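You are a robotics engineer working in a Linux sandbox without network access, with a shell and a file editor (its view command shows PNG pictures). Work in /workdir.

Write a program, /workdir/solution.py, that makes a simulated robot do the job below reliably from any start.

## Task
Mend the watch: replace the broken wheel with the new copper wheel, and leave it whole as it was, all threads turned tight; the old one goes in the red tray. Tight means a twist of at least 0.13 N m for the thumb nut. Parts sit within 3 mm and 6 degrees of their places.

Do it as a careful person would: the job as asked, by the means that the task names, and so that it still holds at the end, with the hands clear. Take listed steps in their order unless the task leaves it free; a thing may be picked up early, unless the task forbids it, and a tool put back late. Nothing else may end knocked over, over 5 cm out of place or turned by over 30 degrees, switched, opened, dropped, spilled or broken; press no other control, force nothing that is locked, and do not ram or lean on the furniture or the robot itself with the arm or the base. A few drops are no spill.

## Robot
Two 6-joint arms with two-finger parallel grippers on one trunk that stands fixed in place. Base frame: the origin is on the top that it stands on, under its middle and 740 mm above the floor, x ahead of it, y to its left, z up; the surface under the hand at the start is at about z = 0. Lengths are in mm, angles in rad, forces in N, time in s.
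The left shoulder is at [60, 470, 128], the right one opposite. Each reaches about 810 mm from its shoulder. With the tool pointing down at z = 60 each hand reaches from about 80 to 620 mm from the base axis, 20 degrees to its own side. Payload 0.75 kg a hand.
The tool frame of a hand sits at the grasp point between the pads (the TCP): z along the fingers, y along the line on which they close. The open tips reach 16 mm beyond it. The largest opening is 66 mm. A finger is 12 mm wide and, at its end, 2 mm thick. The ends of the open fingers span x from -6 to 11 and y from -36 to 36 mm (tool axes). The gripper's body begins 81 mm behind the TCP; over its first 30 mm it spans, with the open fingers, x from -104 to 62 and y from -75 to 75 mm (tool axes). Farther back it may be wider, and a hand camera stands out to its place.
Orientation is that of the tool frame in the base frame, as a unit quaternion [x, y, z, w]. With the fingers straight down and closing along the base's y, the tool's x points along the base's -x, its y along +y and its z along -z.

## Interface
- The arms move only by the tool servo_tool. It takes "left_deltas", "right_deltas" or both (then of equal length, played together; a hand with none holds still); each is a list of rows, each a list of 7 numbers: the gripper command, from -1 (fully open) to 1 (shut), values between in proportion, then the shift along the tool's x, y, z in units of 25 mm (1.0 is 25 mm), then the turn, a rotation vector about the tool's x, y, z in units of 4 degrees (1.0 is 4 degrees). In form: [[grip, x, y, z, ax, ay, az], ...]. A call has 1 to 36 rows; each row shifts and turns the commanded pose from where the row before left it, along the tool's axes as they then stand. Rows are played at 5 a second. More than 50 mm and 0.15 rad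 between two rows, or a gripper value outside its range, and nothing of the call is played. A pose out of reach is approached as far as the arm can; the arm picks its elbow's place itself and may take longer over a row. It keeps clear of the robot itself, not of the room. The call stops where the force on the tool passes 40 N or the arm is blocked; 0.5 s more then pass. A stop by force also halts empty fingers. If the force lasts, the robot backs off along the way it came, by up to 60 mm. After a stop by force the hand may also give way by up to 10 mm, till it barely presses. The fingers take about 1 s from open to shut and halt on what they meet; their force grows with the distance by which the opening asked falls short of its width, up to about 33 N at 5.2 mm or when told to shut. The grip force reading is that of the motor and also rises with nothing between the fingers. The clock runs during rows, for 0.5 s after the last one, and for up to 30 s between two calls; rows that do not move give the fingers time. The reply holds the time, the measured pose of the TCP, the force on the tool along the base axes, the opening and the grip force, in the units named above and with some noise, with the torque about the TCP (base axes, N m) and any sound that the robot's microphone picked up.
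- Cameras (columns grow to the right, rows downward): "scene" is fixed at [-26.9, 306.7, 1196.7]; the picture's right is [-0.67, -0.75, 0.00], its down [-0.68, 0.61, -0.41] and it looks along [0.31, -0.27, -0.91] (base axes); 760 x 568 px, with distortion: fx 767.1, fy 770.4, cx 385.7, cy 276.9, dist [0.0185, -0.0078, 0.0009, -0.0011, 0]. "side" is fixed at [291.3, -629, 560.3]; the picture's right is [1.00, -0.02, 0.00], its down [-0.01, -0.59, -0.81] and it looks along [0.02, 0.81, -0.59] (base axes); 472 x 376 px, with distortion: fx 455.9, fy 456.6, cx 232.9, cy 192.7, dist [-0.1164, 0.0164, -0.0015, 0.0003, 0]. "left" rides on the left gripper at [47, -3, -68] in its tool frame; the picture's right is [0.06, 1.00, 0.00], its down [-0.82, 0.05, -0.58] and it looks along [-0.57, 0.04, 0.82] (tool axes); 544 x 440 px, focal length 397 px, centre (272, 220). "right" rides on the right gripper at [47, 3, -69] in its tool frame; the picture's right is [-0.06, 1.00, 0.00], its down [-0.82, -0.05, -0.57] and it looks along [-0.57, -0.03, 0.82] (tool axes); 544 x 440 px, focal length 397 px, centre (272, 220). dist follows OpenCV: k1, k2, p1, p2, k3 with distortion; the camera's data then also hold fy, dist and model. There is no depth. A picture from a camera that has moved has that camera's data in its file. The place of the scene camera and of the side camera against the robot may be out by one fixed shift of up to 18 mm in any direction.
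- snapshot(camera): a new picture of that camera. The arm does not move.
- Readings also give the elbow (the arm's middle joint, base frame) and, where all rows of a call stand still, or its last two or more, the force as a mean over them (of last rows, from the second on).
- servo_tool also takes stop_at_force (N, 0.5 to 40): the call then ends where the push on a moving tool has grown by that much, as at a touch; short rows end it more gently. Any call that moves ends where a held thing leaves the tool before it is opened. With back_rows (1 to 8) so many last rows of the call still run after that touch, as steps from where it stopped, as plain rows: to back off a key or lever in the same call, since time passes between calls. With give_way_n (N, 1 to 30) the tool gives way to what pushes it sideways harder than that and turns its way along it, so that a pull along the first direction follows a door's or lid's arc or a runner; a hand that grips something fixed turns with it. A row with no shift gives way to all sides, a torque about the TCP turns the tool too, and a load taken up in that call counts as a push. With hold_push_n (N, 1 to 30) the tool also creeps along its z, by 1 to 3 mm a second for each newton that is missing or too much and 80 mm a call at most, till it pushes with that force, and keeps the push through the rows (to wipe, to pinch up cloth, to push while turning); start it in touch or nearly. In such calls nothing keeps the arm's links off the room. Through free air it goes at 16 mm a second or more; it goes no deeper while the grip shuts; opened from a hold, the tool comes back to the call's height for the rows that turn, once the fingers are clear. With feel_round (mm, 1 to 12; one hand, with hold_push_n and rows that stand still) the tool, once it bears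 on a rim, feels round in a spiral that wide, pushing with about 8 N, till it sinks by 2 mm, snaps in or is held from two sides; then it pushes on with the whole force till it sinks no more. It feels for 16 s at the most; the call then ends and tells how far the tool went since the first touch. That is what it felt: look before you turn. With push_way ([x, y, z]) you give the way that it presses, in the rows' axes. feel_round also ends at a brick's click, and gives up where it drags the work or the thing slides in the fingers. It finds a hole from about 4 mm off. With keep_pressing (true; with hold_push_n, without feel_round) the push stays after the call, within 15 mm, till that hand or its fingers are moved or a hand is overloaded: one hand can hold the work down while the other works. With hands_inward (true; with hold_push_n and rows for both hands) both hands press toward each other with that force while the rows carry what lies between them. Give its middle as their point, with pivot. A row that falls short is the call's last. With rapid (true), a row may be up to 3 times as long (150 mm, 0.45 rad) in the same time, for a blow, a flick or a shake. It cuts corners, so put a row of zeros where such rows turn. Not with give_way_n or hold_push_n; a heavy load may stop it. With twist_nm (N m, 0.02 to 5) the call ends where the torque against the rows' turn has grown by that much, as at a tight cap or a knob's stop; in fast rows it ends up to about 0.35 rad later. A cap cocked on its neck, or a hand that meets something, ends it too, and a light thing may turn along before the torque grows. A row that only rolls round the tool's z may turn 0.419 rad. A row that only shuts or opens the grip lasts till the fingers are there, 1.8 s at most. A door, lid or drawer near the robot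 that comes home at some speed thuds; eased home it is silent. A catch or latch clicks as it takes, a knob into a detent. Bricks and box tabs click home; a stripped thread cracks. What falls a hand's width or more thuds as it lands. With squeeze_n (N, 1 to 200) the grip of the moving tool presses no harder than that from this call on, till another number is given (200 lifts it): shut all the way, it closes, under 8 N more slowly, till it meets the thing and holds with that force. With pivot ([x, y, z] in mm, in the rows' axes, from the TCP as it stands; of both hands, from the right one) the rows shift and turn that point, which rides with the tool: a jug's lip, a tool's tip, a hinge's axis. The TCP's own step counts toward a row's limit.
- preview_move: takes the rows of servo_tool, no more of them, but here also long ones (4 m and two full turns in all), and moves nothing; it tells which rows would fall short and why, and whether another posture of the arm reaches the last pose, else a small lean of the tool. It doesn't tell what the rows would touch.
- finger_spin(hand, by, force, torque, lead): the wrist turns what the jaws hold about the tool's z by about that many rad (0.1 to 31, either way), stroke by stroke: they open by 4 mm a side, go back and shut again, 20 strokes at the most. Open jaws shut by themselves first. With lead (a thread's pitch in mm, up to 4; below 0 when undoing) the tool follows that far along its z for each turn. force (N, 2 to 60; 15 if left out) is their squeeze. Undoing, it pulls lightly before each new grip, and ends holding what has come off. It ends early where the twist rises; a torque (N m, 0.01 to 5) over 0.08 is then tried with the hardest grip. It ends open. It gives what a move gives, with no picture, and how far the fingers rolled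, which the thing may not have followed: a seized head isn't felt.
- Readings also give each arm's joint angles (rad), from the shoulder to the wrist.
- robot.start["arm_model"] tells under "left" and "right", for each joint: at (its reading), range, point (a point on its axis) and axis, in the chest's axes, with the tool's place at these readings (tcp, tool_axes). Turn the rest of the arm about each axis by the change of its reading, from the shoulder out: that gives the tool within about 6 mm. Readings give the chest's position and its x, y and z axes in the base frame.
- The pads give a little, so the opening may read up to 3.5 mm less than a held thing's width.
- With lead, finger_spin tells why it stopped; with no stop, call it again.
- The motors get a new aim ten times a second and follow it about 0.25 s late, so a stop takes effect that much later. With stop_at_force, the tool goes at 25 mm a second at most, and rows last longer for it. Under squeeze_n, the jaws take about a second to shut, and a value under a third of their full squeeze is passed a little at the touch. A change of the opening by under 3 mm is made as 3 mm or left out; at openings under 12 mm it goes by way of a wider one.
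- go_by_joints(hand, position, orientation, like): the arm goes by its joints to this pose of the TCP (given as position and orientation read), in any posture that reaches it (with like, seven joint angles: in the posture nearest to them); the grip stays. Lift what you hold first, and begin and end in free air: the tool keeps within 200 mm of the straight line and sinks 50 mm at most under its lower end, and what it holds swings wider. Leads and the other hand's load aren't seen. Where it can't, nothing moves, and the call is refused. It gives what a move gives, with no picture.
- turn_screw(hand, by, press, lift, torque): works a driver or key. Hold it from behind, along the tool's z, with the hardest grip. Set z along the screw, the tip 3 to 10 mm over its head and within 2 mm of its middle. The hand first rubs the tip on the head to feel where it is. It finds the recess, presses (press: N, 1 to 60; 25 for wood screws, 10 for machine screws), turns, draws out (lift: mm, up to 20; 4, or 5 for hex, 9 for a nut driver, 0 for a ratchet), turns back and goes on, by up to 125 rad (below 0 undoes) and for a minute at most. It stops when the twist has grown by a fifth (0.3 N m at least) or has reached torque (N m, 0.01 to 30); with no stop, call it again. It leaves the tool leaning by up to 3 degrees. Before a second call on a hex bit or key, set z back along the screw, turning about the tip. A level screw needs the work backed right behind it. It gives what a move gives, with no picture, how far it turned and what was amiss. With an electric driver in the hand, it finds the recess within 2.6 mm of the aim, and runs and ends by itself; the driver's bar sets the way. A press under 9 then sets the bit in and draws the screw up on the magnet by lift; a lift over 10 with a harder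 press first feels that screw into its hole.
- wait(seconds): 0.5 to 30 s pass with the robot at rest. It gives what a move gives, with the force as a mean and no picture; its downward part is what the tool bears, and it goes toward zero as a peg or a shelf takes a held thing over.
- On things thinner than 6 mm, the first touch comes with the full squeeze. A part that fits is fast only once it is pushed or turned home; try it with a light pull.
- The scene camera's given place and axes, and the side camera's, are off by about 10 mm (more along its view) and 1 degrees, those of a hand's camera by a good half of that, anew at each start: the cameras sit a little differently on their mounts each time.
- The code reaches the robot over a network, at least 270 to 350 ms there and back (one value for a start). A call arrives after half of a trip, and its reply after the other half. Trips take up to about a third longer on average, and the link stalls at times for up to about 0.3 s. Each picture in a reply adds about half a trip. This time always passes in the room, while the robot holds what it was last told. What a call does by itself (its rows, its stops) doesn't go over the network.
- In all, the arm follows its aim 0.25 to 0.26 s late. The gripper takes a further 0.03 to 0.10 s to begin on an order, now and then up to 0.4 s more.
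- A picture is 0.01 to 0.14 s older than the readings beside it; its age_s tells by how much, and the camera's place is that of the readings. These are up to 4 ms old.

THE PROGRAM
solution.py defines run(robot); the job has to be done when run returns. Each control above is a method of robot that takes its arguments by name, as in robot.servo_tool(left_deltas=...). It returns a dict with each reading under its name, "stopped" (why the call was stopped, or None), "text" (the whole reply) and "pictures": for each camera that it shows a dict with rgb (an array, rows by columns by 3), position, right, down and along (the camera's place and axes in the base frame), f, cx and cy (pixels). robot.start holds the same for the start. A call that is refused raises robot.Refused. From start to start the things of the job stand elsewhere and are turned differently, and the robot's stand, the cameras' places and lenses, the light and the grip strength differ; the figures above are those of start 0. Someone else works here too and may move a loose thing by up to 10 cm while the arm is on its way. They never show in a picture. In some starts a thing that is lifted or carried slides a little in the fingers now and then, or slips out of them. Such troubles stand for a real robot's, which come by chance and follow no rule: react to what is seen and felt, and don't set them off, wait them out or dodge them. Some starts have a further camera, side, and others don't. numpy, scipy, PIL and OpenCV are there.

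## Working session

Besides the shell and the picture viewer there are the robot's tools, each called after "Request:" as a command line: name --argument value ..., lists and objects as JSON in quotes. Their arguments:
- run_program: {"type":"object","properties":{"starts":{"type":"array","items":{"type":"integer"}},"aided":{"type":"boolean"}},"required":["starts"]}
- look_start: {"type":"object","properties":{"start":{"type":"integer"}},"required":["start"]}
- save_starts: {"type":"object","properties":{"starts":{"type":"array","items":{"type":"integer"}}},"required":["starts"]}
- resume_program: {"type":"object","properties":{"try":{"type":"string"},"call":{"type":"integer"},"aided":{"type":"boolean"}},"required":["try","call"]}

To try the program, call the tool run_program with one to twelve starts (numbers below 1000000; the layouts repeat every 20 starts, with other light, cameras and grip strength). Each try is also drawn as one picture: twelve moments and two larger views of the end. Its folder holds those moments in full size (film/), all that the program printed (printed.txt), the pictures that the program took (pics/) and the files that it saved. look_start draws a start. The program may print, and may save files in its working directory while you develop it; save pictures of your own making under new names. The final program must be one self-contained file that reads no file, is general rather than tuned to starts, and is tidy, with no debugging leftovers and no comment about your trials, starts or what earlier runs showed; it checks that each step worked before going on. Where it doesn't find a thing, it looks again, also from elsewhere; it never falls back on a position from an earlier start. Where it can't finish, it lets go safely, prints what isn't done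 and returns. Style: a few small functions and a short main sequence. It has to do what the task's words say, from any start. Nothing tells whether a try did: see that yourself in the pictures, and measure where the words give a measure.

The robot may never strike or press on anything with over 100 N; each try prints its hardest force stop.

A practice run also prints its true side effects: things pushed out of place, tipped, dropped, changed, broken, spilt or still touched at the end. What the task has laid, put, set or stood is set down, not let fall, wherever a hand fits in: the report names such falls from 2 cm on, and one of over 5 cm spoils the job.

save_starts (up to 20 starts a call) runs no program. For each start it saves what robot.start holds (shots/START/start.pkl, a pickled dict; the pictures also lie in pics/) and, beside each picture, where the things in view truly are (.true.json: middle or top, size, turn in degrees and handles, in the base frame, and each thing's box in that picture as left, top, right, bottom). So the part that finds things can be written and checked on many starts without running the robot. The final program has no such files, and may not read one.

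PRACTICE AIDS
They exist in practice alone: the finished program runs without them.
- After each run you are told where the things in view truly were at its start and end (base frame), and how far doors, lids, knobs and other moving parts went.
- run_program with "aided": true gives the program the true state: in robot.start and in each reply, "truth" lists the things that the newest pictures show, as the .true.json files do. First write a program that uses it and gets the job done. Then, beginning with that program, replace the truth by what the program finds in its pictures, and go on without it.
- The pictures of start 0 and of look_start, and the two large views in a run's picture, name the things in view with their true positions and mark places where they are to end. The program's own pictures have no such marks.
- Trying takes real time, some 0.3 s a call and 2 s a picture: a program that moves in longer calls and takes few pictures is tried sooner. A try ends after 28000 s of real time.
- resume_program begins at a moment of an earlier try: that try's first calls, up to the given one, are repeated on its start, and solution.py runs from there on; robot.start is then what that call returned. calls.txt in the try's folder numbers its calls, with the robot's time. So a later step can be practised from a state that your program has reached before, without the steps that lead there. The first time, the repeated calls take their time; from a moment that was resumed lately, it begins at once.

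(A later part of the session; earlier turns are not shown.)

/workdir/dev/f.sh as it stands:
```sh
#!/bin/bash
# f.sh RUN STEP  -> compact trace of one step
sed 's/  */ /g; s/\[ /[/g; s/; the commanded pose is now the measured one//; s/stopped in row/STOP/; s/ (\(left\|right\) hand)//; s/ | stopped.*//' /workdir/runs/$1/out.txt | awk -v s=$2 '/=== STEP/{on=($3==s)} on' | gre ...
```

Request:
run_program --starts '[0,1,2,4,10,17]' --aided true

```text
start 0: the program ran to its end; ended at 2533 s after 1109 calls; force stops 9, the hardest at 58 N; side effects: watch case was pushed out of place; watch cap is still touched; watch dial is still touched; watch minute is still touched; picture: runs/021_start0/film.png
truly, at the start (base frame, mm): brass centre wheel middle [318.0, 60.0, 27.0], turned -90.0 degrees; copper wheel middle [145.0, -134.0, 9.0], turned -156.0 degrees; small steel wheel middle [298.0, 25.0, 21.0], turned 71.0 degrees; dial ring middle [318.0, 60.0, 36.0], turned -90.0 degrees; short hour hand middle [309.0, 44.0, 46.0], turned 150.0 degrees; long minute hand middle [343.0, 60.0, 56.0], turned -90.0 degrees; thumb nut middle [354.0, -2.0, 45.0], turned -90.0 degrees; thumb nut middle [354.0, 122.0, 45.0], turned -90.0 degrees; thumb nut middle [246.0, 60.0, 45.0], turned -90.0 degrees; centre cap middle [318.0, 60.0, 68.0], turned -90.0 degrees; broken wheel middle [307.0, 103.0, 21.0], turned -66.0 degrees; watch scrap top [321.0, -151.0, 4.0], turned 2.0 degrees; watch case middle [358.0, 60.0, 38.0], turned -90.0 degrees; red tray middle [321.0, -151.0, 10.0], turned 2.0 degrees; leaflet middle [621.0, 91.0, 133.0], turned -87.0 degrees; green plug middle [407.0, 518.0, 6.0], turned -90.0 degrees
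truly, at the end (base frame, mm): brass centre wheel middle [207.0, 226.0, 23.0], turned -106.0 degrees; copper wheel middle [207.0, 270.0, 15.0], turned 117.0 degrees; small steel wheel middle [179.0, 197.0, 19.0], turned 57.0 degrees; dial ring middle [208.0, 226.0, 33.0], turned -105.0 degrees; short hour hand middle [196.0, 213.0, 44.0], turned 142.0 degrees; long minute hand middle [232.0, 224.0, 53.0], turned -98.0 degrees; thumb nut middle [227.0, 158.0, 45.0], turned 106.0 degrees; thumb nut middle [258.0, 278.0, 39.0], turned 15.0 degrees; thumb nut middle [138.0, 245.0, 40.0], turned 131.0 degrees; centre cap middle [224.0, 205.0, 44.0], turned -104.0 degrees; broken wheel middle [322.0, -150.0, 13.0], turned 11.0 degrees; watch scrap top [321.0, -151.0, 4.0], turned 2.0 degrees; watch case middle [246.0, 216.0, 35.0], turned -105.0 degrees; green lead middle [286.0, 540.0, 2.0]; green plug middle [407.0, 518.0, 6.0], turned -90.0 degrees; red tray middle [321.0, -151.0, 10.0], turned 2.0 degrees
Trouble: there is no room on the table for the copper wheel
Trouble: the cap does not go on
Trouble: the cap does not go on
Trouble: the watch is not where it was
Trouble: the cap is not to be seen
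Trouble: the cap is not to be seen
Not done: put on cap
Not done: withdraw

start 1: the program ran to its end; ended at 1839 s after 787 calls; force stops 17, the hardest at 49 N; side effects: watch case was pushed out of place; watch hour is still touched; watch minute is still touched; watch cap is still touched; picture: runs/021_start1/film.png
truly, at the start (base frame, mm): brass centre wheel middle [318.0, -40.0, 27.0], turned -90.0 degrees; copper wheel middle [295.0, -345.0, 9.0], turned -26.0 degrees; small steel wheel middle [298.0, -75.0, 21.0], turned 71.0 degrees; dial ring middle [318.0, -40.0, 36.0], turned -90.0 degrees; short hour hand middle [309.0, -56.0, 46.0], turned 150.0 degrees; long minute hand middle [343.0, -40.0, 56.0], turned -90.0 degrees; thumb nut middle [354.0, -102.0, 45.0], turned -90.0 degrees; thumb nut middle [354.0, 22.0, 45.0], turned -90.0 degrees; thumb nut middle [246.0, -40.0, 45.0], turned -90.0 degrees; centre cap middle [318.0, -40.0, 68.0], turned -90.0 degrees; broken wheel middle [307.0, 3.0, 21.0], turned -66.0 degrees; watch scrap top [342.0, -245.0, 4.0], turned 4.0 degrees; watch case middle [358.0, -40.0, 38.0], turned -90.0 degrees; red tray middle [342.0, -245.0, 10.0], turned 4.0 degrees; leaflet middle [615.0, -65.0, 133.0], turned -88.0 degrees; green plug middle [407.0, 418.0, 6.0], turned -90.0 degrees
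truly, at the end (base frame, mm): brass centre wheel middle [163.0, 70.0, 24.0], turned -90.0 degrees; copper wheel middle [151.0, 112.0, 17.0], turned -101.0 degrees; small steel wheel middle [143.0, 34.0, 17.0], turned 72.0 degrees; dial ring middle [162.0, 69.0, 33.0], turned -90.0 degrees; short hour hand middle [153.0, 53.0, 43.0], turned 152.0 degrees; long minute hand middle [186.0, 70.0, 53.0], turned -90.0 degrees; thumb nut middle [198.0, 7.0, 44.0], turned 174.0 degrees; thumb nut middle [197.0, 132.0, 44.0], turned 22.0 degrees; thumb nut middle [90.0, 69.0, 37.0], turned 31.0 degrees; centre cap middle [178.0, 69.0, 57.0], turned -70.0 degrees; broken wheel middle [345.0, -243.0, 13.0], turned 10.0 degrees; watch scrap top [343.0, -244.0, 4.0], turned 5.0 degrees; watch case middle [202.0, 70.0, 37.0], turned -89.0 degrees; green lead middle [286.0, 440.0, 2.0]; green lead middle [286.0, 525.0, 2.0]; green plug middle [407.0, 462.0, 6.0], turned -90.0 degrees
Trouble: the watch is not where it was
Trouble: the right arm was stopped: stopped in row 5 (right hand): the force on the tool passed its limit at 40 N (the readings are from after the stop); the commanded pose is now the measured one
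Trouble: the right arm was stopped: stopped in row 5 (right hand): the force on the tool passed its limit at 40 N (the readings are from after the stop); the commanded pose is now the measured one
Trouble: the right arm was stopped: stopped in row 5 (right hand): the force on the tool passed its limit at 40 N (the readings are from after the stop); the commanded pose is now the measured one
Trouble: the watch is not where it was
Not done: put on cap
Not done: withdraw

start 2: the program ran to its end; ended at 1251 s after 575 calls; force stops 0; side effects: none; picture: runs/021_start2/film.png
truly, at the start (base frame, mm): brass centre wheel middle [368.0, 10.0, 27.0], turned -90.0 degrees; copper wheel middle [278.0, -196.0, 9.0], turned 112.0 degrees; small steel wheel middle [348.0, -25.0, 21.0], turned 71.0 degrees; dial ring middle [368.0, 10.0, 36.0], turned -90.0 degrees; short hour hand middle [359.0, -6.0, 46.0], turned 150.0 degrees; long minute hand middle [393.0, 10.0, 56.0], turned -90.0 degrees; thumb nut middle [404.0, -52.0, 45.0], turned -90.0 degrees; thumb nut middle [404.0, 73.0, 45.0], turned -90.0 degrees; thumb nut middle [296.0, 10.0, 45.0], turned -90.0 degrees; centre cap middle [368.0, 10.0, 68.0], turned -90.0 degrees; broken wheel middle [357.0, 53.0, 21.0], turned -66.0 degrees; watch scrap top [437.0, -167.0, 4.0], turned 30.0 degrees; red tray middle [437.0, -167.0, 10.0], turned 30.0 degrees; watch case middle [408.0, 10.0, 38.0], turned -90.0 degrees; leaflet middle [656.0, -17.0, 133.0], turned -89.0 degrees; green plug middle [457.0, 468.0, 6.0], turned -90.0 degrees
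truly, at the end (base frame, mm): brass centre wheel middle [366.0, 10.0, 27.0], turned -90.0 degrees; copper wheel middle [170.0, -114.0, 9.0], turned 111.0 degrees; small steel wheel middle [347.0, -24.0, 21.0], turned 71.0 degrees; dial pillar middle [402.0, -52.0, 22.0], turned -90.0 degrees; dial pillar middle [403.0, 72.0, 22.0], turned -90.0 degrees; dial pillar middle [295.0, 11.0, 22.0], turned -90.0 degrees; dial ring middle [371.0, 226.0, 4.0], turned -90.0 degrees; short hour hand middle [217.0, 120.0, 5.0], turned -118.0 degrees; long minute hand middle [213.0, -31.0, 5.0], turned -89.0 degrees; thumb nut middle [344.0, -136.0, 5.0], turned -111.0 degrees; thumb nut middle [252.0, 197.0, 5.0], turned -14.0 degrees; thumb nut middle [159.0, 49.0, 5.0], turned -5.0 degrees; centre cap middle [269.0, 158.0, 6.0], turned -89.0 degrees; broken wheel middle [441.0, -164.0, 13.0], turned 11.0 degrees; watch scrap top [439.0, -166.0, 4.0], turned 30.0 degrees; green lead middle [336.0, 490.0, 2.0]
Trouble: there is no room on the table for the copper wheel
Trouble: there is no room on the table for the copper wheel
Trouble: there is no room on the table for the copper wheel
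Trouble: there is no room on the table for the copper wheel
Trouble: there is no room on the table for the copper wheel
Not done: put on copper wheel
Not done: put on dial
Not done: screw on thumb nut
Not done: screw on thumb nut
Not done: screw on thumb nut
Not done: put on hour hand
Not done: put on minute hand
Not done: put on cap
Not done: withdraw

start 4: the program ran to its end; ended at 2125 s after 889 calls; force stops 0; side effects: watch case was pushed out of place; picture: runs/021_start4/film.png
truly, at the start (base frame, mm): brass centre wheel middle [368.0, 60.0, 27.0], turned -90.0 degrees; copper wheel middle [270.0, -157.0, 9.0], turned -91.0 degrees; small steel wheel middle [348.0, 25.0, 21.0], turned 71.0 degrees; dial ring middle [368.0, 60.0, 36.0], turned -90.0 degrees; short hour hand middle [359.0, 44.0, 46.0], turned 150.0 degrees; long minute hand middle [393.0, 60.0, 56.0], turned -90.0 degrees; thumb nut middle [404.0, -2.0, 45.0], turned -90.0 degrees; thumb nut middle [404.0, 123.0, 45.0], turned -90.0 degrees; thumb nut middle [296.0, 60.0, 45.0], turned -90.0 degrees; centre cap middle [368.0, 60.0, 68.0], turned -90.0 degrees; broken wheel middle [357.0, 103.0, 21.0], turned -66.0 degrees; watch scrap top [404.0, -121.0, 4.0], turned 68.0 degrees; red tray middle [404.0, -121.0, 10.0], turned 68.0 degrees; watch case middle [408.0, 60.0, 38.0], turned -90.0 degrees; leaflet middle [670.0, 55.0, 133.0], turned -93.0 degrees
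truly, at the end (base frame, mm): brass centre wheel middle [393.0, 113.0, 40.0], turned -62.0 degrees; copper wheel middle [363.0, 144.0, 30.0], turned -142.0 degrees; small steel wheel middle [394.0, 73.0, 32.0], turned 102.0 degrees; dial ring middle [392.0, 113.0, 49.0], turned -61.0 degrees; short hour hand middle [390.0, 94.0, 58.0], turned -179.0 degrees; long minute hand middle [410.0, 124.0, 72.0], turned -61.0 degrees; thumb nut middle [452.0, 76.0, 66.0], turned -75.0 degrees; thumb nut middle [391.0, 184.0, 60.0], turned 46.0 degrees; thumb nut middle [329.0, 77.0, 47.0], turned -171.0 degrees; centre cap middle [387.0, 112.0, 80.0], turned -76.0 degrees; broken wheel middle [406.0, -120.0, 13.0], turned 10.0 degrees; watch scrap top [405.0, -120.0, 4.0], turned 69.0 degrees; red tray middle [405.0, -120.0, 10.0], turned 69.0 degrees; watch case middle [426.0, 132.0, 57.0], turned -61.0 degrees
Trouble: the dial slipped out of the fingers
Trouble: the watch is not where it was
Trouble: the watch is not where it was
Trouble: the watch is not where it was
Trouble: the cap is not to be seen
Trouble: the cap is not to be seen
Not done: put on cap
Not done: withdraw

start 10: the program ran to its end; ended at 2507 s after 1245 calls; force stops 15, the hardest at 57 N; side effects: watch case was pushed out of place; watch dial is still touched; watch cap is still touched; picture: runs/021_start10/film.png
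truly, at the start (base frame, mm): brass centre wheel middle [318.0, 10.0, 27.0], turned -90.0 degrees; copper wheel middle [369.0, -126.0, 9.0], turned 108.0 degrees; small steel wheel middle [298.0, -25.0, 21.0], turned 71.0 degrees; dial ring middle [318.0, 10.0, 36.0], turned -90.0 degrees; short hour hand middle [309.0, -6.0, 46.0], turned 150.0 degrees; long minute hand middle [343.0, 10.0, 56.0], turned -90.0 degrees; thumb nut middle [354.0, -52.0, 45.0], turned -90.0 degrees; thumb nut middle [354.0, 72.0, 45.0], turned -90.0 degrees; thumb nut middle [246.0, 10.0, 45.0], turned -90.0 degrees; centre cap middle [318.0, 10.0, 68.0], turned -90.0 degrees; broken wheel middle [307.0, 53.0, 21.0], turned -66.0 degrees; watch scrap top [378.0, -290.0, 4.0], turned -90.0 degrees; watch case middle [358.0, 10.0, 38.0], turned -90.0 degrees; leaflet middle [617.0, 79.0, 133.0], turned -88.0 degrees; red tray middle [378.0, -290.0, 10.0], turned -90.0 degrees
truly, at the end (base frame, mm): brass centre wheel middle [204.0, 179.0, 23.0], turned -89.0 degrees; copper wheel middle [192.0, 222.0, 15.0], turned 26.0 degrees; small steel wheel middle [185.0, 144.0, 19.0], turned 72.0 degrees; dial ring middle [205.0, 179.0, 32.0], turned -89.0 degrees; short hour hand middle [195.0, 164.0, 44.0], turned 151.0 degrees; long minute hand middle [229.0, 181.0, 53.0], turned -89.0 degrees; thumb nut middle [241.0, 118.0, 45.0], turned 170.0 degrees; thumb nut middle [240.0, 243.0, 38.0], turned 33.0 degrees; thumb nut middle [132.0, 179.0, 41.0], turned 159.0 degrees; centre cap middle [220.0, 154.0, 43.0], turned -111.0 degrees; broken wheel middle [397.0, -282.0, 13.0], turned 26.0 degrees; watch scrap top [382.0, -292.0, 4.0], turned -89.0 degrees; watch case middle [244.0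, 180.0, 34.0], turned -89.0 degrees; red tray middle [382.0, -292.0, 10.0], turned -89.0 degrees; green lead middle [286.0, 490.0, 2.0]; green plug middle [407.0, 468.0, 6.0], turned -90.0 degrees
Trouble: the left camera does not show the fingers
Trouble: the red tray is not to be seen
Trouble: the copper wheel slipped out of the fingers
Trouble: there is no room on the table for the copper wheel
Trouble: the watch is not where it was
Trouble: the cap is not to be seen
Trouble: the cap is not to be seen
Trouble: the watch is not where it was
Trouble: the cap is not to be seen
Not done: put on cap
Not done: withdraw

start 17: the program ran to its end; ended at 1228 s after 577 calls; force stops 0; side effects: none; picture: runs/021_start17/film.png
truly, at the start (base frame, mm): brass centre wheel middle [368.0, 60.0, 27.0], turned -90.0 degrees; copper wheel middle [249.0, -147.0, 9.0], turned -116.0 degrees; small steel wheel middle [348.0, 25.0, 21.0], turned 71.0 degrees; dial ring middle [368.0, 60.0, 36.0], turned -90.0 degrees; short hour hand middle [359.0, 44.0, 46.0], turned 150.0 degrees; long minute hand middle [393.0, 60.0, 56.0], turned -90.0 degrees; thumb nut middle [404.0, -2.0, 45.0], turned -90.0 degrees; thumb nut middle [404.0, 122.0, 45.0], turned -90.0 degrees; thumb nut middle [296.0, 60.0, 45.0], turned -90.0 degrees; centre cap middle [368.0, 60.0, 68.0], turned -90.0 degrees; broken wheel middle [357.0, 103.0, 21.0], turned -66.0 degrees; watch scrap top [422.0, -115.0, 4.0], turned 65.0 degrees; red tray middle [422.0, -115.0, 10.0], turned 65.0 degrees; watch case middle [408.0, 60.0, 38.0], turned -90.0 degrees; leaflet middle [663.0, 109.0, 133.0], turned -91.0 degrees; green plug middle [457.0, 518.0, 6.0], turned -90.0 degrees
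truly, at the end (base frame, mm): brass centre wheel middle [368.0, 61.0, 27.0], turned -90.0 degrees; copper wheel middle [328.0, -141.0, 9.0], turned -113.0 degrees; small steel wheel middle [348.0, 26.0, 21.0], turned 71.0 degrees; dial pillar middle [403.0, -1.0, 22.0], turned -90.0 degrees; dial pillar middle [404.0, 124.0, 22.0], turned -90.0 degrees; dial pillar middle [296.0, 61.0, 22.0], turned -90.0 degrees; dial ring middle [369.0, 276.0, 4.0], turned -90.0 degrees; short hour hand middle [217.0, 123.0, 5.0], turned -121.0 degrees; long minute hand middle [213.0, -24.0, 5.0], turned -90.0 degrees; thumb nut middle [136.0, 94.0, 5.0], turned -24.0 degrees; thumb nut middle [229.0, 203.0, 5.0], turned -16.0 degrees; thumb nut middle [108.0, 49.0, 5.0], turned -3.0 degrees; centre cap middle [271.0, 207.0, 6.0], turned -90.0 degrees; broken wheel middle [426.0, -114.0, 13.0], turned 12.0 degrees; watch scrap top [424.0, -113.0, 4.0], turned 65.0 degrees; red tray middle [424.0, -113.0, 10.0], turned 65.0 degrees
Trouble: there is no room on the table for the copper wheel
Trouble: there is no room on the table for the copper wheel
Trouble: there is no room on the table for the copper wheel
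Trouble: there is no room on the table for the copper wheel
Trouble: there is no room on the table for the copper wheel
Not done: put on copper wheel
Not done: put on dial
Not done: screw on thumb nut
Not done: screw on thumb nut
Not done: screw on thumb nut
Not done: put on hour hand
Not done: put on minute hand
Not done: put on cap
Not done: withdraw
```

```bash
cd /workdir; grep -h "=== STEP" runs/021_start4/out.txt | tr '\n' ';'; echo; dev/f.sh 021_start4 16 200 | sed -n 1,75p
```

```text
=== STEP 0 prepare at call 0 cpu 0;=== STEP 1 take_off cap at call 36 cpu 3;=== STEP 2 take_off minute hand at call 55 cpu 4;=== STEP 3 take_off hour hand at call 76 cpu 4;=== STEP 4 take_off thumb nut at call 97 cpu 4;=== STEP 5 take_off thumb nut at call 133 cpu 5;=== STEP 6 take_off thumb nut at call 169 cpu 5;=== STEP 7 take_off dial at call 211 cpu 6;=== STEP 8 discard broken wheel at call 231 cpu 6;=== STEP 9 put_on copper wheel at call 285 cpu 7;=== STEP 10 put_on dial at call 346 cpu 8;=== STEP 11 screw_on thumb nut at call 405 cpu 9;=== STEP 12 screw_on thumb nut at call 479 cpu 10;=== STEP 13 screw_on thumb nut at call 559 cpu 11;=== STEP 14 put_on hour hand at call 662 cpu 13;=== STEP 15 put_on minute hand at call 695 cpu 14;=== STEP 16 put_on cap at call 728 cpu 14;
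=== STEP 16 put_on cap at call 728 cpu 14
> put_on cap
 > take cap left
 > locate cap left
 #728 l t1821 go<rise [2.1 1.1 87.8] y-0 l1.4 c [2. -3. 23.] F [-0. -0. -4.] Tz 0.02 o 31.0 
 #729 l t1824 go<travel [-110.8 146.3 97.6] y-0 l0.2 c [0. -1. 8.] F [6. -7. -0.] Tz 0.04 o 31.0 
 #731 l t1826 go<travel [-110.2 145.7 84.4] y-0 l0.8 c [-0. -1. 1.] F [0. -0. 4.] Tz 0.04 o 31.0 
 find cap True fits 1 best 0.84/67 [-100.1 148. 0.5] h-0.7 l0.4 TRUE [-97.4 150.4 0. ] h-2 tilt0
 #733 l t1828 go<travel [-95.7 144.6 37.4] y-1 l0.8 c [1. -0. 1.] F [1. -2. 4.] Tz 0.08 o 31.0 
 find cap True fits 1 best 0.89/71 [-100. 148. 0.4] h-0.8 l0.4 TRUE [-97.4 150.4 0. ] h-2 tilt0
 > grasp left cap
 #735 l t1832 glide<settle [-97.2 147.7 17.7] y-1 l0.3 c [3. -4. 7.] F [-0. 0. -2.] Tz 0.02 o 31.0 
 #736 l t1836 glide<settle [-96.4 147.3 4.4] y-1 l0.1 c [2. -3. 6.] F [1. -1. -1.] Tz 0.03 o 31.0 
 #737 l t1839 glide<settle [-96.6 147. 4.7] y-1 l0.2 c [2. -3. 6.] F [1. -2. -1.] Tz 0.02 o 31.0 
 #738 l t1840 set_fingers<grasp [-97.3 147.9 4.6] y-1 l0.1 c [3. -4. 6.] F [0. 0. -1.] Tz -0.04 o 14.8 
 #739 l t1844 glide<lift [-97.2 147.6 15.7] y-1 l0.1 c [3. -3. 5.] F [-2. 3. -1.] Tz 0.0 o 14.8 
 = gauge True fits 1 best 1.00/55 held [2.6 -0.1 4.6 0.4 -0.2 0.3] at [-99.8 147.5 11. ] h-0.8 l0.3
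 > insert left 
 #741 l t1846 go<rise [-98.3 148.8 92.8] y-1 l0.8 c [3. -3. 12.] F [-0. -1. -4.] Tz 0.01 o 14.8 
 #742 l t1849 go<travel [4. 2.4 102.4] y0 l0.3 c [-0. -4. 8.] F [-8. 11. -3.] Tz -0.02 o 14.8 
 #744 l t1851 go<travel [4.1 0.2 98.8] y0 l0.5 c [-0. -2. 4.] F [-1. 3. 1.] Tz -0.02 o 14.8 
 #745 l t1854 glide<insert [1.7 1.2 81.3] y0 l0.6 c [2. -3. 13.] F [-2. 3. -1.] Tz -0.01 o 14.8 
 = gauge True fits 11 best 0.78/43 held [2.4 -0.2 5.5 0.3 -0.3 0.2] at [-0.7 1.1 75.8] h0.0 l0.2
 sight True fits 1 best 0.91/243 moved [0.1 -0.1 0.2] [-0. -0. 0.]
 #747 l t1858 glide<settle [2.7 -0.7 81. ] y0 l0.4 c [1. -1. 13.] F [3. -4. 0.] Tz -0.01 o 14.8 
 #748 l t1861 glide<settle [2.3 -0.2 80.2] y0 l0.5 c [1. -1. 13.] F [-2. 1. -2.] Tz 0.0 o 14.8 
 #749 l t1864 glide<line_up [2.2 0.1 76.5] y0 l0.4 c [1. -2. 13.] F [-0. -1. -2.] Tz 0.01 o 14.8 
 lined up: miss [-0.2 0. 0.1 -0. 0. -0.1] bias [0.1 -0. ] target [2.4 0.1 76.5] sag [-0.7 21. 6.7 1.6 -0.6 -0.3] fr [2.7 14.5 7.2 2.7 3.2 3.9]
 > lower left 6.0
 #750 l t1867 glide<lower [2.6 -0.3 66.3] y0 l0.2 c [2. -2. 10.] F [-5. 6. -4.] Tz 0.06 o 14.8 heard: snap
 #751 l t1870 glide<lower [2.7 -0.4 66.3] y0 l0.2 c [1. -2. 6.] F [-8. 8. 0.] Tz 0.0 o 14.8 
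 #752 l t1874 glide<lower [2.7 -0.4 66.3] y0 l0.6 c [2. -2. 2.] F [-3. 5. 9.] Tz 0.02 o 14.8 
 #753 l t1877 glide<lower [2.8 -0.5 66.2] y0 l0.7 c [2. -2. -2.] F [-8. 10. 8.] Tz 0.05 o 14.8 
 #754 l t1880 glide<lower [3.4 -0.4 65. ] y0 l1.0 c [1. -2. -4.] F [-8. 10. 14.] Tz 0.01 o 14.8 
 #755 l t1884 glide<lower [4.4 -0.4 60.8] y0 l1.0 c [0. -2. -4.] F [-7. 9. 11.] Tz 0.02 o 14.9 
 = lower False 
 #756 l t1887 glide<insert [1. 2.5 70.7] y0 l1.6 c [2. -4. 24.] F [-0. 2. -11.] Tz -0.02 o 14.9 
 = gauge True fits 11 best 0.64/36 held [1. 0.1 5.7 0.3 -0.1 0.3] at [-0.1 2.8 65. ] h-0.2 l1.3
 sight False fits 25 best 0.16/37 moved [0. 0. 0.] [0. 0. 0.]
 sight False fits 169 best 0.21/54 moved [0. 0. 0.] [0. 0. 0.]
 !! TROUBLE the watch is not where it was
> let_go
 > release left
 #758 l t1891 release<free_hand [1.8 2.2 69.9] y0 l1.3 c [1. -1. 14.] F [2. -3. -6.] Tz -0.03 o 14.9 
 #759 l t1893 set_fingers<release [1.7 2.3 69.1] y0 l1.4 c [1. -2. 14.] F [4. -4. 1.] Tz 0.02 o 29.0 
 #760 l t1897 glide<release [1.3 2.9 91.4] y0 l1.6 c [1. -2. 13.] F [-5. 7. -4.] Tz 0.0 o 29.0 
> put_on cap
 > take cap left
 > locate cap left
 #761 l t1898 go<travel [1.9 2.1 89.7] y0 l0.8 c [1. -1. 19.] F [10. -12. 1.] Tz 0.02 o 29.0 
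 sight True fits 1 best 0.94/266 moved [0.7 -1.1 -0.2] [-0. -0. 1.1]
 find cap True fits 1 best 0.96/77 [-0.2 -0.1 62. ] h0.1 l1.1 TRUE [0. -0.7 62. ] h-2 tilt0
 > grasp left cap
 #763 l t1902 glide<settle [2. 0.3 78.9] y-0 l0.1 c [2. -2. 13.] F [-2. 3. -2.] Tz 0.0 o 29.0 
 #764 l t1905 glide<settle [1.8 0.4 64.4] y-0 l0.1 c [2. -3. 13.] F [-3. 4. -2.] Tz 0.02 o 29.0 
 #765 l t1906 set_fingers<grasp [1.5 0.2 65.6] y-0 l0.1 c [2. -3. 12.] F [-6. 7. -0.] Tz 0.01 o 14.8 
 #766 l t1910 glide<lift [0.8 1.9 70. ] y-0 l0.8 c [2. -4. 21.] F [-3. 4. -12.] Tz 0.01 o 14.8 
 #767 l t1913 glide<lift [1.3 1.6 76. ] y-0 l0.9 c [2. -3. 20.] F [5. -5. -7.] Tz -0.02 o 14.9 
 = gauge True fits 1 best 0.94/51 held [2. -0.2 3.8 -0.6 0.4 -0.1] at [-0.7 1.5 72.2] h0.0 l1.6
 > insert left 
 #769 l t1915 go<travel [1.4 1.5 75.7] y-0 l0.9 c [2. -3. 27.] F [8. -10. -9.] Tz -0.01 o 14.8 
 #770 l t1918 glide<insert [1.9 1.5 68.9] y0 l0.4 c [1. -3. 25.] F [5. -7. -9.] Tz 0.01 o 14.8 
 = gauge True fits 1 best 0.98/53 held [1.9 -0.2 3.9 -0.5 0.1 -0.1] at [0.1 1.3 65. ] h0.1 l0.9
 sight False fits 25 best 0.58/126 moved [0. 0. 0.] [0. 0. 0.]
 sight False fits 169 best 0.55/119 moved [0. 0. 0.] [0. 0. 0.]
 !! TROUBLE the watch is not where it was
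> let_go
 > release left
 #772 l t1922 release<free_hand [2.1 1.1 67.8] y-0 l0.3 c [2. -2. 14.] F [-2. 2. -5.] Tz 0.01 o 14.8 
 #773 l t1924 set_fingers<release [1.7 0.6 67.2] y-0 l0.3 c [2. -2. 15.] F [1. -2. 1.] Tz 0.01 o 28.8 
 #774 l t1927 glide<release [1.6 0.7 87.8] y-0 l0.3 c [1. -2. 14.] F [-1. 1. -2.] Tz 0.0 o 28.8 
> put_on cap
 > take cap left
 > locate cap left
 #775 l t1929 go<travel [1. 1.3 90.4] y-0 l0.5 c [3. -2. 19.] F [-0. 1. -4.] Tz 0.06 o 28.8 
```

View /workdir/runs/021_start4/film.png

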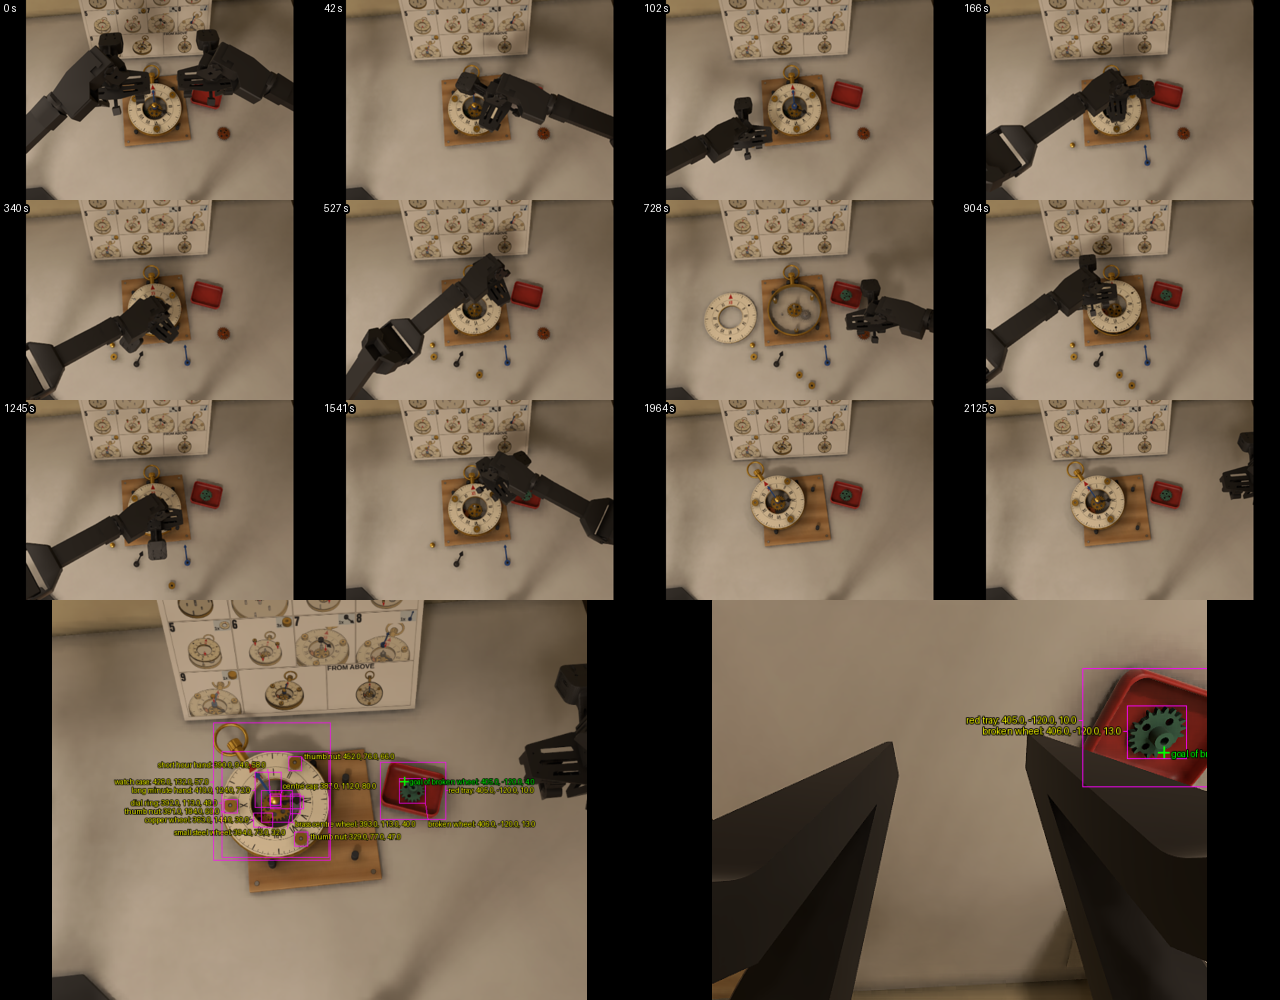

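```bash
cd /workdir; for d in runs/021_start* runs/020_start*; do echo "$d"; dev/f.sh ${d#runs/} 1 170 | grep "glide<lift\|set_fingers<grasp\|= gauge" | head -4 | cut -c1-130; done
```

```text
runs/021_start0
 #42 l t80 set_fingers<grasp [3.1 0.5 64.8] y0 l0.1 c [1. -3. 12.] F [2. -2. 0.] Tz -0.02 o 14.8 
 #43 l t83 glide<lift [3. 1.3 76.7] y0 l0.1 c [2. -3. 13.] F [-2. 4. -2.] Tz -0.02 o 14.8 heard: pop
 = gauge True fits 4 best 0.96/51 held [3.3 0. 3.1 -0.1 -0.2 0.1] at [-0.3 1.3 73.6] h-0.0 l0.2
 = gauge True fits 1 best 1.00/52 held [3.2 0.1 3.1 -0. -0.2 0.1] at [-99. 147.2 29.9] h0.2 l1.1
runs/021_start1
 #42 r t79 set_fingers<grasp [2.4 -0.3 64.5] y0 l0.0 c [1. 2. 13.] F [4. 8. 2.] Tz -0.03 o 14.9 
 #43 r t82 glide<lift [2.5 -0.2 77.4] y0 l0.0 c [1. 2. 12.] F [-0. -0. -1.] Tz 0.01 o 14.9 heard: pop
 = gauge True fits 11 best 0.73/38 held [2.1 0. 3.6 -0.1 -0.3 0.1] at [0.3 -0.1 73.9] h0.2 l0.3
 = gauge True fits 1 best 1.00/52 held [2.4 0. 2.8 -0.1 -0.2 0.1] at [-148.9 104.2 34.3] h-0.1 l0.9
runs/021_start10
 #45 l t81 set_fingers<grasp [2.7 0.5 64.3] y0 l0.3 c [1. -3. 14.] F [4. -6. 1.] Tz 0.01 o 14.8 
 #46 l t85 glide<lift [2.2 1.2 77.6] y0 l0.4 c [2. -3. 13.] F [3. -5. 1.] Tz -0.02 o 14.8 heard: pop
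 = gauge True fits 11 best 0.82/45 held [2.4 -0.1 4.6 0.3 -0.2 0.1] at [-0.2 1.2 72.9] h-0.0 l0.3
 = gauge True fits 1 best 1.00/54 held [3.1 -0. 2.9 0.3 0.1 0.1] at [-99.1 145.5 32.3] h0.7 l1.0
runs/021_start17
 #43 l t80 set_fingers<grasp [3.1 -0.3 65.3] y0 l0.3 c [1. -2. 13.] F [4. -6. 2.] Tz 0.01 o 14.7 
 #44 l t84 glide<lift [2.4 0.5 77.8] y0 l0.2 c [2. -3. 14.] F [-2. 3. -2.] Tz 0.01 o 14.7 heard: pop
 = gauge True fits 11 best 0.71/39 held [3. 0. 4.7 -0.1 0.2 0.1] at [-0.6 0.5 73.1] h0.1 l0.2
 = gauge True fits 1 best 1.00/55 held [3.2 0. 4. -0.1 0.2 0.1] at [-97.4 145.8 30.7] h0.2 l0.9
runs/021_start2
 #43 l t82 set_fingers<grasp [3.1 -0.7 65.5] y0 l0.3 c [1. -1. 16.] F [5. -6. 0.] Tz 0.01 o 14.8 
 #44 l t85 glide<lift [2.9 -0.1 81.1] y0 l0.5 c [1. -2. 14.] F [-0. 1. -0.] Tz 0.01 o 14.8 heard: pop
 = gauge True fits 11 best 0.87/47 held [3.2 -0. 4.5 -0.4 -0.3 0.1] at [-0.3 -0.1 76.5] h0.0 l0.5
 = gauge True fits 1 best 1.00/53 held [3.3 0.1 4.2 -0.4 -0.2 0.1] at [-97.9 147.1 32.5] h0.2 l0.8
runs/021_start4
 #42 l t81 set_fingers<grasp [2. 0.4 64.9] y0 l0.2 c [2. -2. 13.] F [1. -2. 0.] Tz 0.01 o 14.8 
 #43 l t84 glide<lift [1.1 1.3 77.5] y0 l0.4 c [2. -2. 13.] F [-5. 6. -3.] Tz -0.02 o 14.8 heard: pop
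 = gauge True fits 11 best 0.87/47 held [1.7 -0.1 4.2 0. -0.3 0.2] at [-0.7 1.2 73.3] h-0.0 l0.2
 = gauge True fits 1 best 1.00/54 held [1.9 -0.1 3.5 0. -0.1 0.2] at [-98.9 145.9 29.9] h-0.3 l0.7
runs/020_start0
 #43 l t82 set_fingers<grasp [2.9 0.1 64.1] y0 l0.1 c [1. -3. 11.] F [-0. 2. 1.] Tz 0.05 o 14.8 
 #44 l t85 glide<lift [2.1 1. 76. ] y0 l0.1 c [2. -4. -0.] F [-2. 4. -3.] Tz 0.0 o 14.8 heard: pop
 = gauge True fits 1 best 0.98/53 held [3.6 -0.1 2.7 0.1 -0.4 0.1] at [-1.5 0.9 73.3] h-0.0 l0.3
 = gauge True fits 1 best 1.00/53 held [3.4 -0.1 3.2 0.1 -0.5 0.1] at [-97.2 146.3 27.5] h0.4 l1.3
runs/020_start1
 #42 r t78 set_fingers<grasp [2.8 -1. 64. ] y-0 l0.3 c [1. 3. 13.] F [-0. -1. -0.] Tz 0.0 o 14.9 
 #43 r t81 glide<lift [2.6 -1.3 77. ] y0 l0.3 c [1. 3. 0.] F [-0. -0. -1.] Tz 0.0 o 14.9 heard: pop
 = gauge True fits 11 best 0.76/39 held [2.9 0.1 2.7 -0.2 -0.3 -0.1] at [-0.3 -1.3 74.4] h0.2 l0.2
 = gauge True fits 1 best 1.00/52 held [3. 0.1 2.3 -0.2 -0.1 -0.1] at [-148.2 103.8 34.7] h-0.2 l1.1
runs/020_start13
 #43 l t81 set_fingers<grasp [2.3 0.4 64.4] y0 l0.2 c [1. -2. 13.] F [4. -7. 0.] Tz 0.03 o 14.8 
 #44 l t84 glide<lift [1.8 1.4 76.5] y0 l0.4 c [2. -3. 1.] F [-1. 2. -2.] Tz 0.0 o 14.8 heard: pop
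 = gauge True fits 11 best 0.76/41 held [2.2 -0.1 3.3 0.2 -0.2 0. ] at [-0.5 1.3 73.3] h0.0 l0.2
 = gauge True fits 1 best 0.98/53 held [2.1 -0.1 3.2 0.2 -0.3 0. ] at [-98.3 147.8 28.7] h-0.6 l1.2
runs/020_start2
 #43 l t81 set_fingers<grasp [2.5 -0.8 65.5] y0 l0.2 c [1. -1. 15.] F [4. -6. 2.] Tz 0.04 o 14.8 
 #44 l t84 glide<lift [2.4 0.8 78.4] y0 l0.2 c [2. -3. 2.] F [-1. 2. -2.] Tz -0.01 o 14.8 heard: pop
 = gauge True fits 11 best 0.92/49 held [2.6 -0. 4.1 -0.3 -0.2 0. ] at [-0.2 0.8 74.3] h0.0 l0.3
 = gauge True fits 1 best 1.00/53 held [2.6 0. 4.1 -0.2 -0.1 0. ] at [-97. 147.3 32. ] h0.2 l0.8
runs/020_start4
 #42 l t79 set_fingers<grasp [2.3 -0.5 64.8] y-0 l0.1 c [2. -2. 13.] F [6. -9. 4.] Tz 0.03 o 14.8 
 #43 l t82 glide<lift [1.9 0.3 79.3] y-0 l0.1 c [2. -2. -1.] F [-6. 8. -2.] Tz -0.02 o 14.8 heard: pop
 = gauge True fits 11 best 0.58/31 held [2.9 -0.1 2.4 0. 0. -0.1] at [-1.1 0.2 76.9] h-0.0 l0.1
 = gauge True fits 1 best 1.00/54 held [2.5 -0. 3.4 0. -0.1 -0.1] at [-98.2 145.8 28.5] h-0.2 l1.0
runs/020_start6
 #42 l t76 set_fingers<grasp [2.3 0.2 64.6] y-0 l0.3 c [2. -2. 12.] F [1. -1. -1.] Tz 0.01 o 14.8 
 #43 l t80 glide<lift [2.8 0.6 74.7] y-0 l0.5 c [1. -3. 2.] F [0. -1. -3.] Tz 0.03 o 14.8 heard: pop
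 = gauge True fits 1 best 0.98/52 held [2.4 -0.2 3. 0.2 -0.1 -0.2] at [0.4 0.5 71.7] h0.0 l0.2
 = gauge True fits 1 best 1.00/52 held [2.5 -0.1 2.8 0.3 -0.1 -0.2] at [-99.3 146.3 28.9] h-0.2 l1.2
runs/020_start7
 #43 l t78 set_fingers<grasp [2.8 0.5 65.2] y-0 l0.2 c [1. -3. 12.] F [0. -1. 0.] Tz 0.01 o 14.8 
 #44 l t82 glide<lift [2.6 1.2 77.4] y-0 l0.1 c [1. -4. -1.] F [4. -6. 0.] Tz -0.01 o 14.8 heard: pop
 = gauge True fits 11 best 0.87/46 held [2.7 -0.1 3.8 0.1 -0.1 -0.1] at [-0.1 1.1 73.6] h-0.1 l0.1
 = gauge True fits 1 best 1.00/53 held [2.6 -0.1 3.8 0.2 -0.1 -0.1] at [-97.7 146.5 29.6] h0.7 l1.1
runs/020_start9
 #42 r t77 set_fingers<grasp [2.6 -0.1 63.5] y0 l0.1 c [1. 2. 13.] F [6. 10. 2.] Tz 0.0 o 14.8 
 #43 r t81 glide<lift [2.1 -0.6 74.1] y0 l0.2 c [2. 3. 2.] F [0. -0. -1.] Tz 0.0 o 14.8 heard: pop
 = gauge True fits 11 best 0.89/47 held [2.9 0. 2. -0. -0. 0.1] at [-0.8 -0.5 72.2] h0.0 l0.2
 = gauge True fits 1 best 1.00/53 held [2.8 0. 1.9 -0. 0.1 0.1] at [78. -146.3 30.7] h-0.4 l1.0
```

```bash
cd /workdir; for s in 0 1 10; do echo == $s; dev/f.sh 021_start$s 16 170 | grep -A12 "lined up" | head -24; done
```

```text
== 0
 lined up: miss [-0.5 -0.3 -0.9 0.1 0.2 -0.1] bias [1.3 -0.6] target [2.9 0.1 75.1] sag [-0.6 19.8 9. -0.5 -2.3 -2.3] fr [2.5 13.4 6.9 1.6 3.1 4. ]
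 > lower left 6.0
 #728 l t1766 glide<lower [2.9 -0.2 66.7] y-0 l0.9 c [2. -3. 8.] F [1. -2. 9.] Tz 0.0 o 14.8 
 #729 l t1770 glide<lower [2.9 0.1 66. ] y0 l0.6 c [2. -3. 4.] F [-3. 4. 8.] Tz 0.0 o 14.8 heard: snap
 #730 l t1773 glide<lower [3. -0.2 66. ] y-0 l0.3 c [2. -3. 0.] F [-5. 5. 9.] Tz -0.02 o 14.8 
 #731 l t1776 glide<lower [3.2 -0.2 65.7] y-0 l0.2 c [2. -3. -3.] F [-7. 12. 16.] Tz 0.01 o 14.8 
 #732 l t1779 glide<lower [3.8 -0.2 63.1] y0 l0.3 c [2. -4. -5.] F [-6. 11. 13.] Tz 0.02 o 14.9 
 #733 l t1783 glide<lower [4.4 -0.1 60.3] y0 l0.4 c [1. -4. -6.] F [-4. 6. 20.] Tz 0.01 o 14.9 
 = lower False 
 #734 l t1786 glide<insert [3.1 0.5 82.9] y0 l0.8 c [1. -3. 10.] F [-1. -0. -1.] Tz -0.01 o 14.9 heard: pop
 = gauge True fits 11 best 0.70/39 held [1.9 0.1 5.4 0.6 -0.9 1.1] at [1.2 0.7 77.5] h-0.7 l0.3
 sight True fits 1 best 0.93/214 moved [0.1 -0.6 0. ] [-0. 0. 0.2]
 #736 l t1790 glide<settle [1.7 -0.1 82.5] y0 l1.2 c [1. -2. 13.] F [-1. -1. -1.] Tz -0.02 o 14.9 
--
 lined up: miss [0.3 -0.5 1.7 -0.2 -0. 0. ] bias [0.1 -0.6] target [1.9 -0.2 76.3] sag [-0.5 20. 10.7 0.3 -3.6 -3.1] fr [2.5 13.2 7.2 1.5 3.2 3.9]
 > lower left 6.0
 #740 l t1802 glide<lower [2. -0.1 66.5] y0 l0.8 c [1. -3. 9.] F [-1. 3. 3.] Tz -0.04 o 14.9 
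 #741 l t1805 glide<lower [3.5 0.8 62.3] y0 l0.7 c [0. -4. 10.] F [-3. 6. -3.] Tz -0.04 o 14.9 
 #742 l t1808 glide<lower [4. 0.5 60.5] y0 l0.7 c [-0. -4. 7.] F [-7. 10. -1.] Tz -0.02 o 14.9 heard: snap
 #743 l t1812 glide<lower [3.9 0.4 60.4] y0 l0.5 c [-0. -4. 4.] F [-0. 1. 8.] Tz 0.0 o 14.9 
 #744 l t1815 glide<lower [4. 0.3 60.4] y0 l0.3 c [-0. -4. -0.] F [-4. 8. 7.] Tz -0.02 o 14.9 
 #745 l t1818 glide<lower [4.2 -0. 60.3] y0 l0.4 c [-0. -4. -4.] F [-4. 6. 17.] Tz 0.03 o 14.9 
 = lower False 
 #746 l t1822 glide<insert [2. 0.5 83.6] y0 l0.8 c [1. -3. 11.] F [-1. 1. -1.] Tz 0.03 o 14.9 heard: pop
== 1
 lined up: miss [-0.4 -0.1 -1. -0.1 0.3 -0.2] bias [0.3 0.1] target [2.2 0. 74.3] sag [1. 21.1 5.7 0.4 1. 1.3] fr [3.2 14.4 5.7 2.8 2.8 3.4]
 > lower right 6.0
 #643 r t1576 glide<lower [2.4 -0.1 65.4] y-0 l0.4 c [1. 3. 8.] F [3. 6. 8.] Tz -0.02 o 14.9 heard: snap
 #644 r t1579 glide<lower [2.5 -0.1 65.4] y-0 l0.5 c [1. 3. 4.] F [-1. -2. 6.] Tz -0.01 o 14.9 
 #645 r t1582 glide<lower [2.8 0.4 65.3] y-0 l0.9 c [1. 3. 1.] F [-0. 0. 13.] Tz -0.02 o 14.9 
 #646 r t1585 glide<lower [3. 0.8 65.2] y-0 l1.3 c [1. 3. -3.] F [-1. -2. 16.] Tz -0.06 o 14.9 
 #647 r t1589 glide<lower [3.7 0.8 63.4] y-0 l1.6 c [0. 3. -6.] F [-2. -3. 17.] Tz -0.09 o 14.9 
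 #648 r t1592 glide<lower [3.9 1.1 60.4] y-0 l1.8 c [-0. 2. -7.] F [-2. -5. 17.] Tz 0.0 o 14.9 
 = lower False 
 #649 r t1596 glide<insert [1.9 -2.6 75.2] y-1 l0.5 c [1. 5. 18.] F [2. 3. -7.] Tz -0.04 o 14.9 
 = gauge True fits 1 best 0.98/51 held [2.5 -0. 0.1 0.2 -0.2 0.7] at [-0.7 -2.6 75. ] h-1.4 l0.4
 sight False fits 25 best 0.17/50 moved [0. 0. 0.] [0. 0. 0.]
 sight False fits 169 best 0.20/61 moved [0. 0. 0.] [0. 0. 0.]
== 10
 lined up: miss [-0.2 0.1 0.1 0. 0.1 -0. ] bias [0.6 -0.3] target [2.1 -0. 75.3] sag [-0.6 21.4 7. -0.2 -0.1 1.5] fr [2.8 14.6 7.1 2.9 3.1 3.4]
 > lower left 6.0
 #823 l t1874 glide<lower [3.3 -0.4 65.5] y0 l0.6 c [0. -3. 11.] F [2. -4. 2.] Tz 0.03 o 14.8 
 #824 l t1877 glide<lower [3.6 -0.3 64.1] y0 l0.4 c [0. -3. 8.] F [-2. 3. 1.] Tz -0.02 o 14.8 heard: snap
 #825 l t1880 glide<lower [3.6 -0.3 64.2] y0 l0.2 c [0. -3. 4.] F [-2. 2. 6.] Tz 0.01 o 14.8 
 #826 l t1884 glide<lower [3.7 -0.5 64.1] y0 l0.3 c [0. -3. 0.] F [-6. 9. 7.] Tz -0.01 o 14.8 
 #827 l t1887 glide<lower [3.8 -0.6 64. ] y-0 l0.5 c [0. -3. -4.] F [-6. 11. 12.] Tz -0.01 o 14.8 
 #828 l t1890 glide<lower [3.9 -0.9 62.5] y0 l0.7 c [0. -3. -6.] F [-4. 8. 16.] Tz 0.01 o 14.8 
 = lower False 
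 #829 l t1894 glide<insert [1.6 2.3 70.5] y0 l2.0 c [1. -4. 25.] F [7. -11. -8.] Tz 0.0 o 14.8 
 = gauge True fits 1 best 0.98/51 held [2.8 -0.1 1.4 0.7 -0.3 1. ] at [-1.3 2.3 69.2] h-0.8 l1.2
 sight False fits 25 best 0.26/49 moved [0. 0. 0.] [0. 0. 0.]
 sight False fits 169 best 0.27/54 moved [0. 0. 0.] [0. 0. 0.]
```

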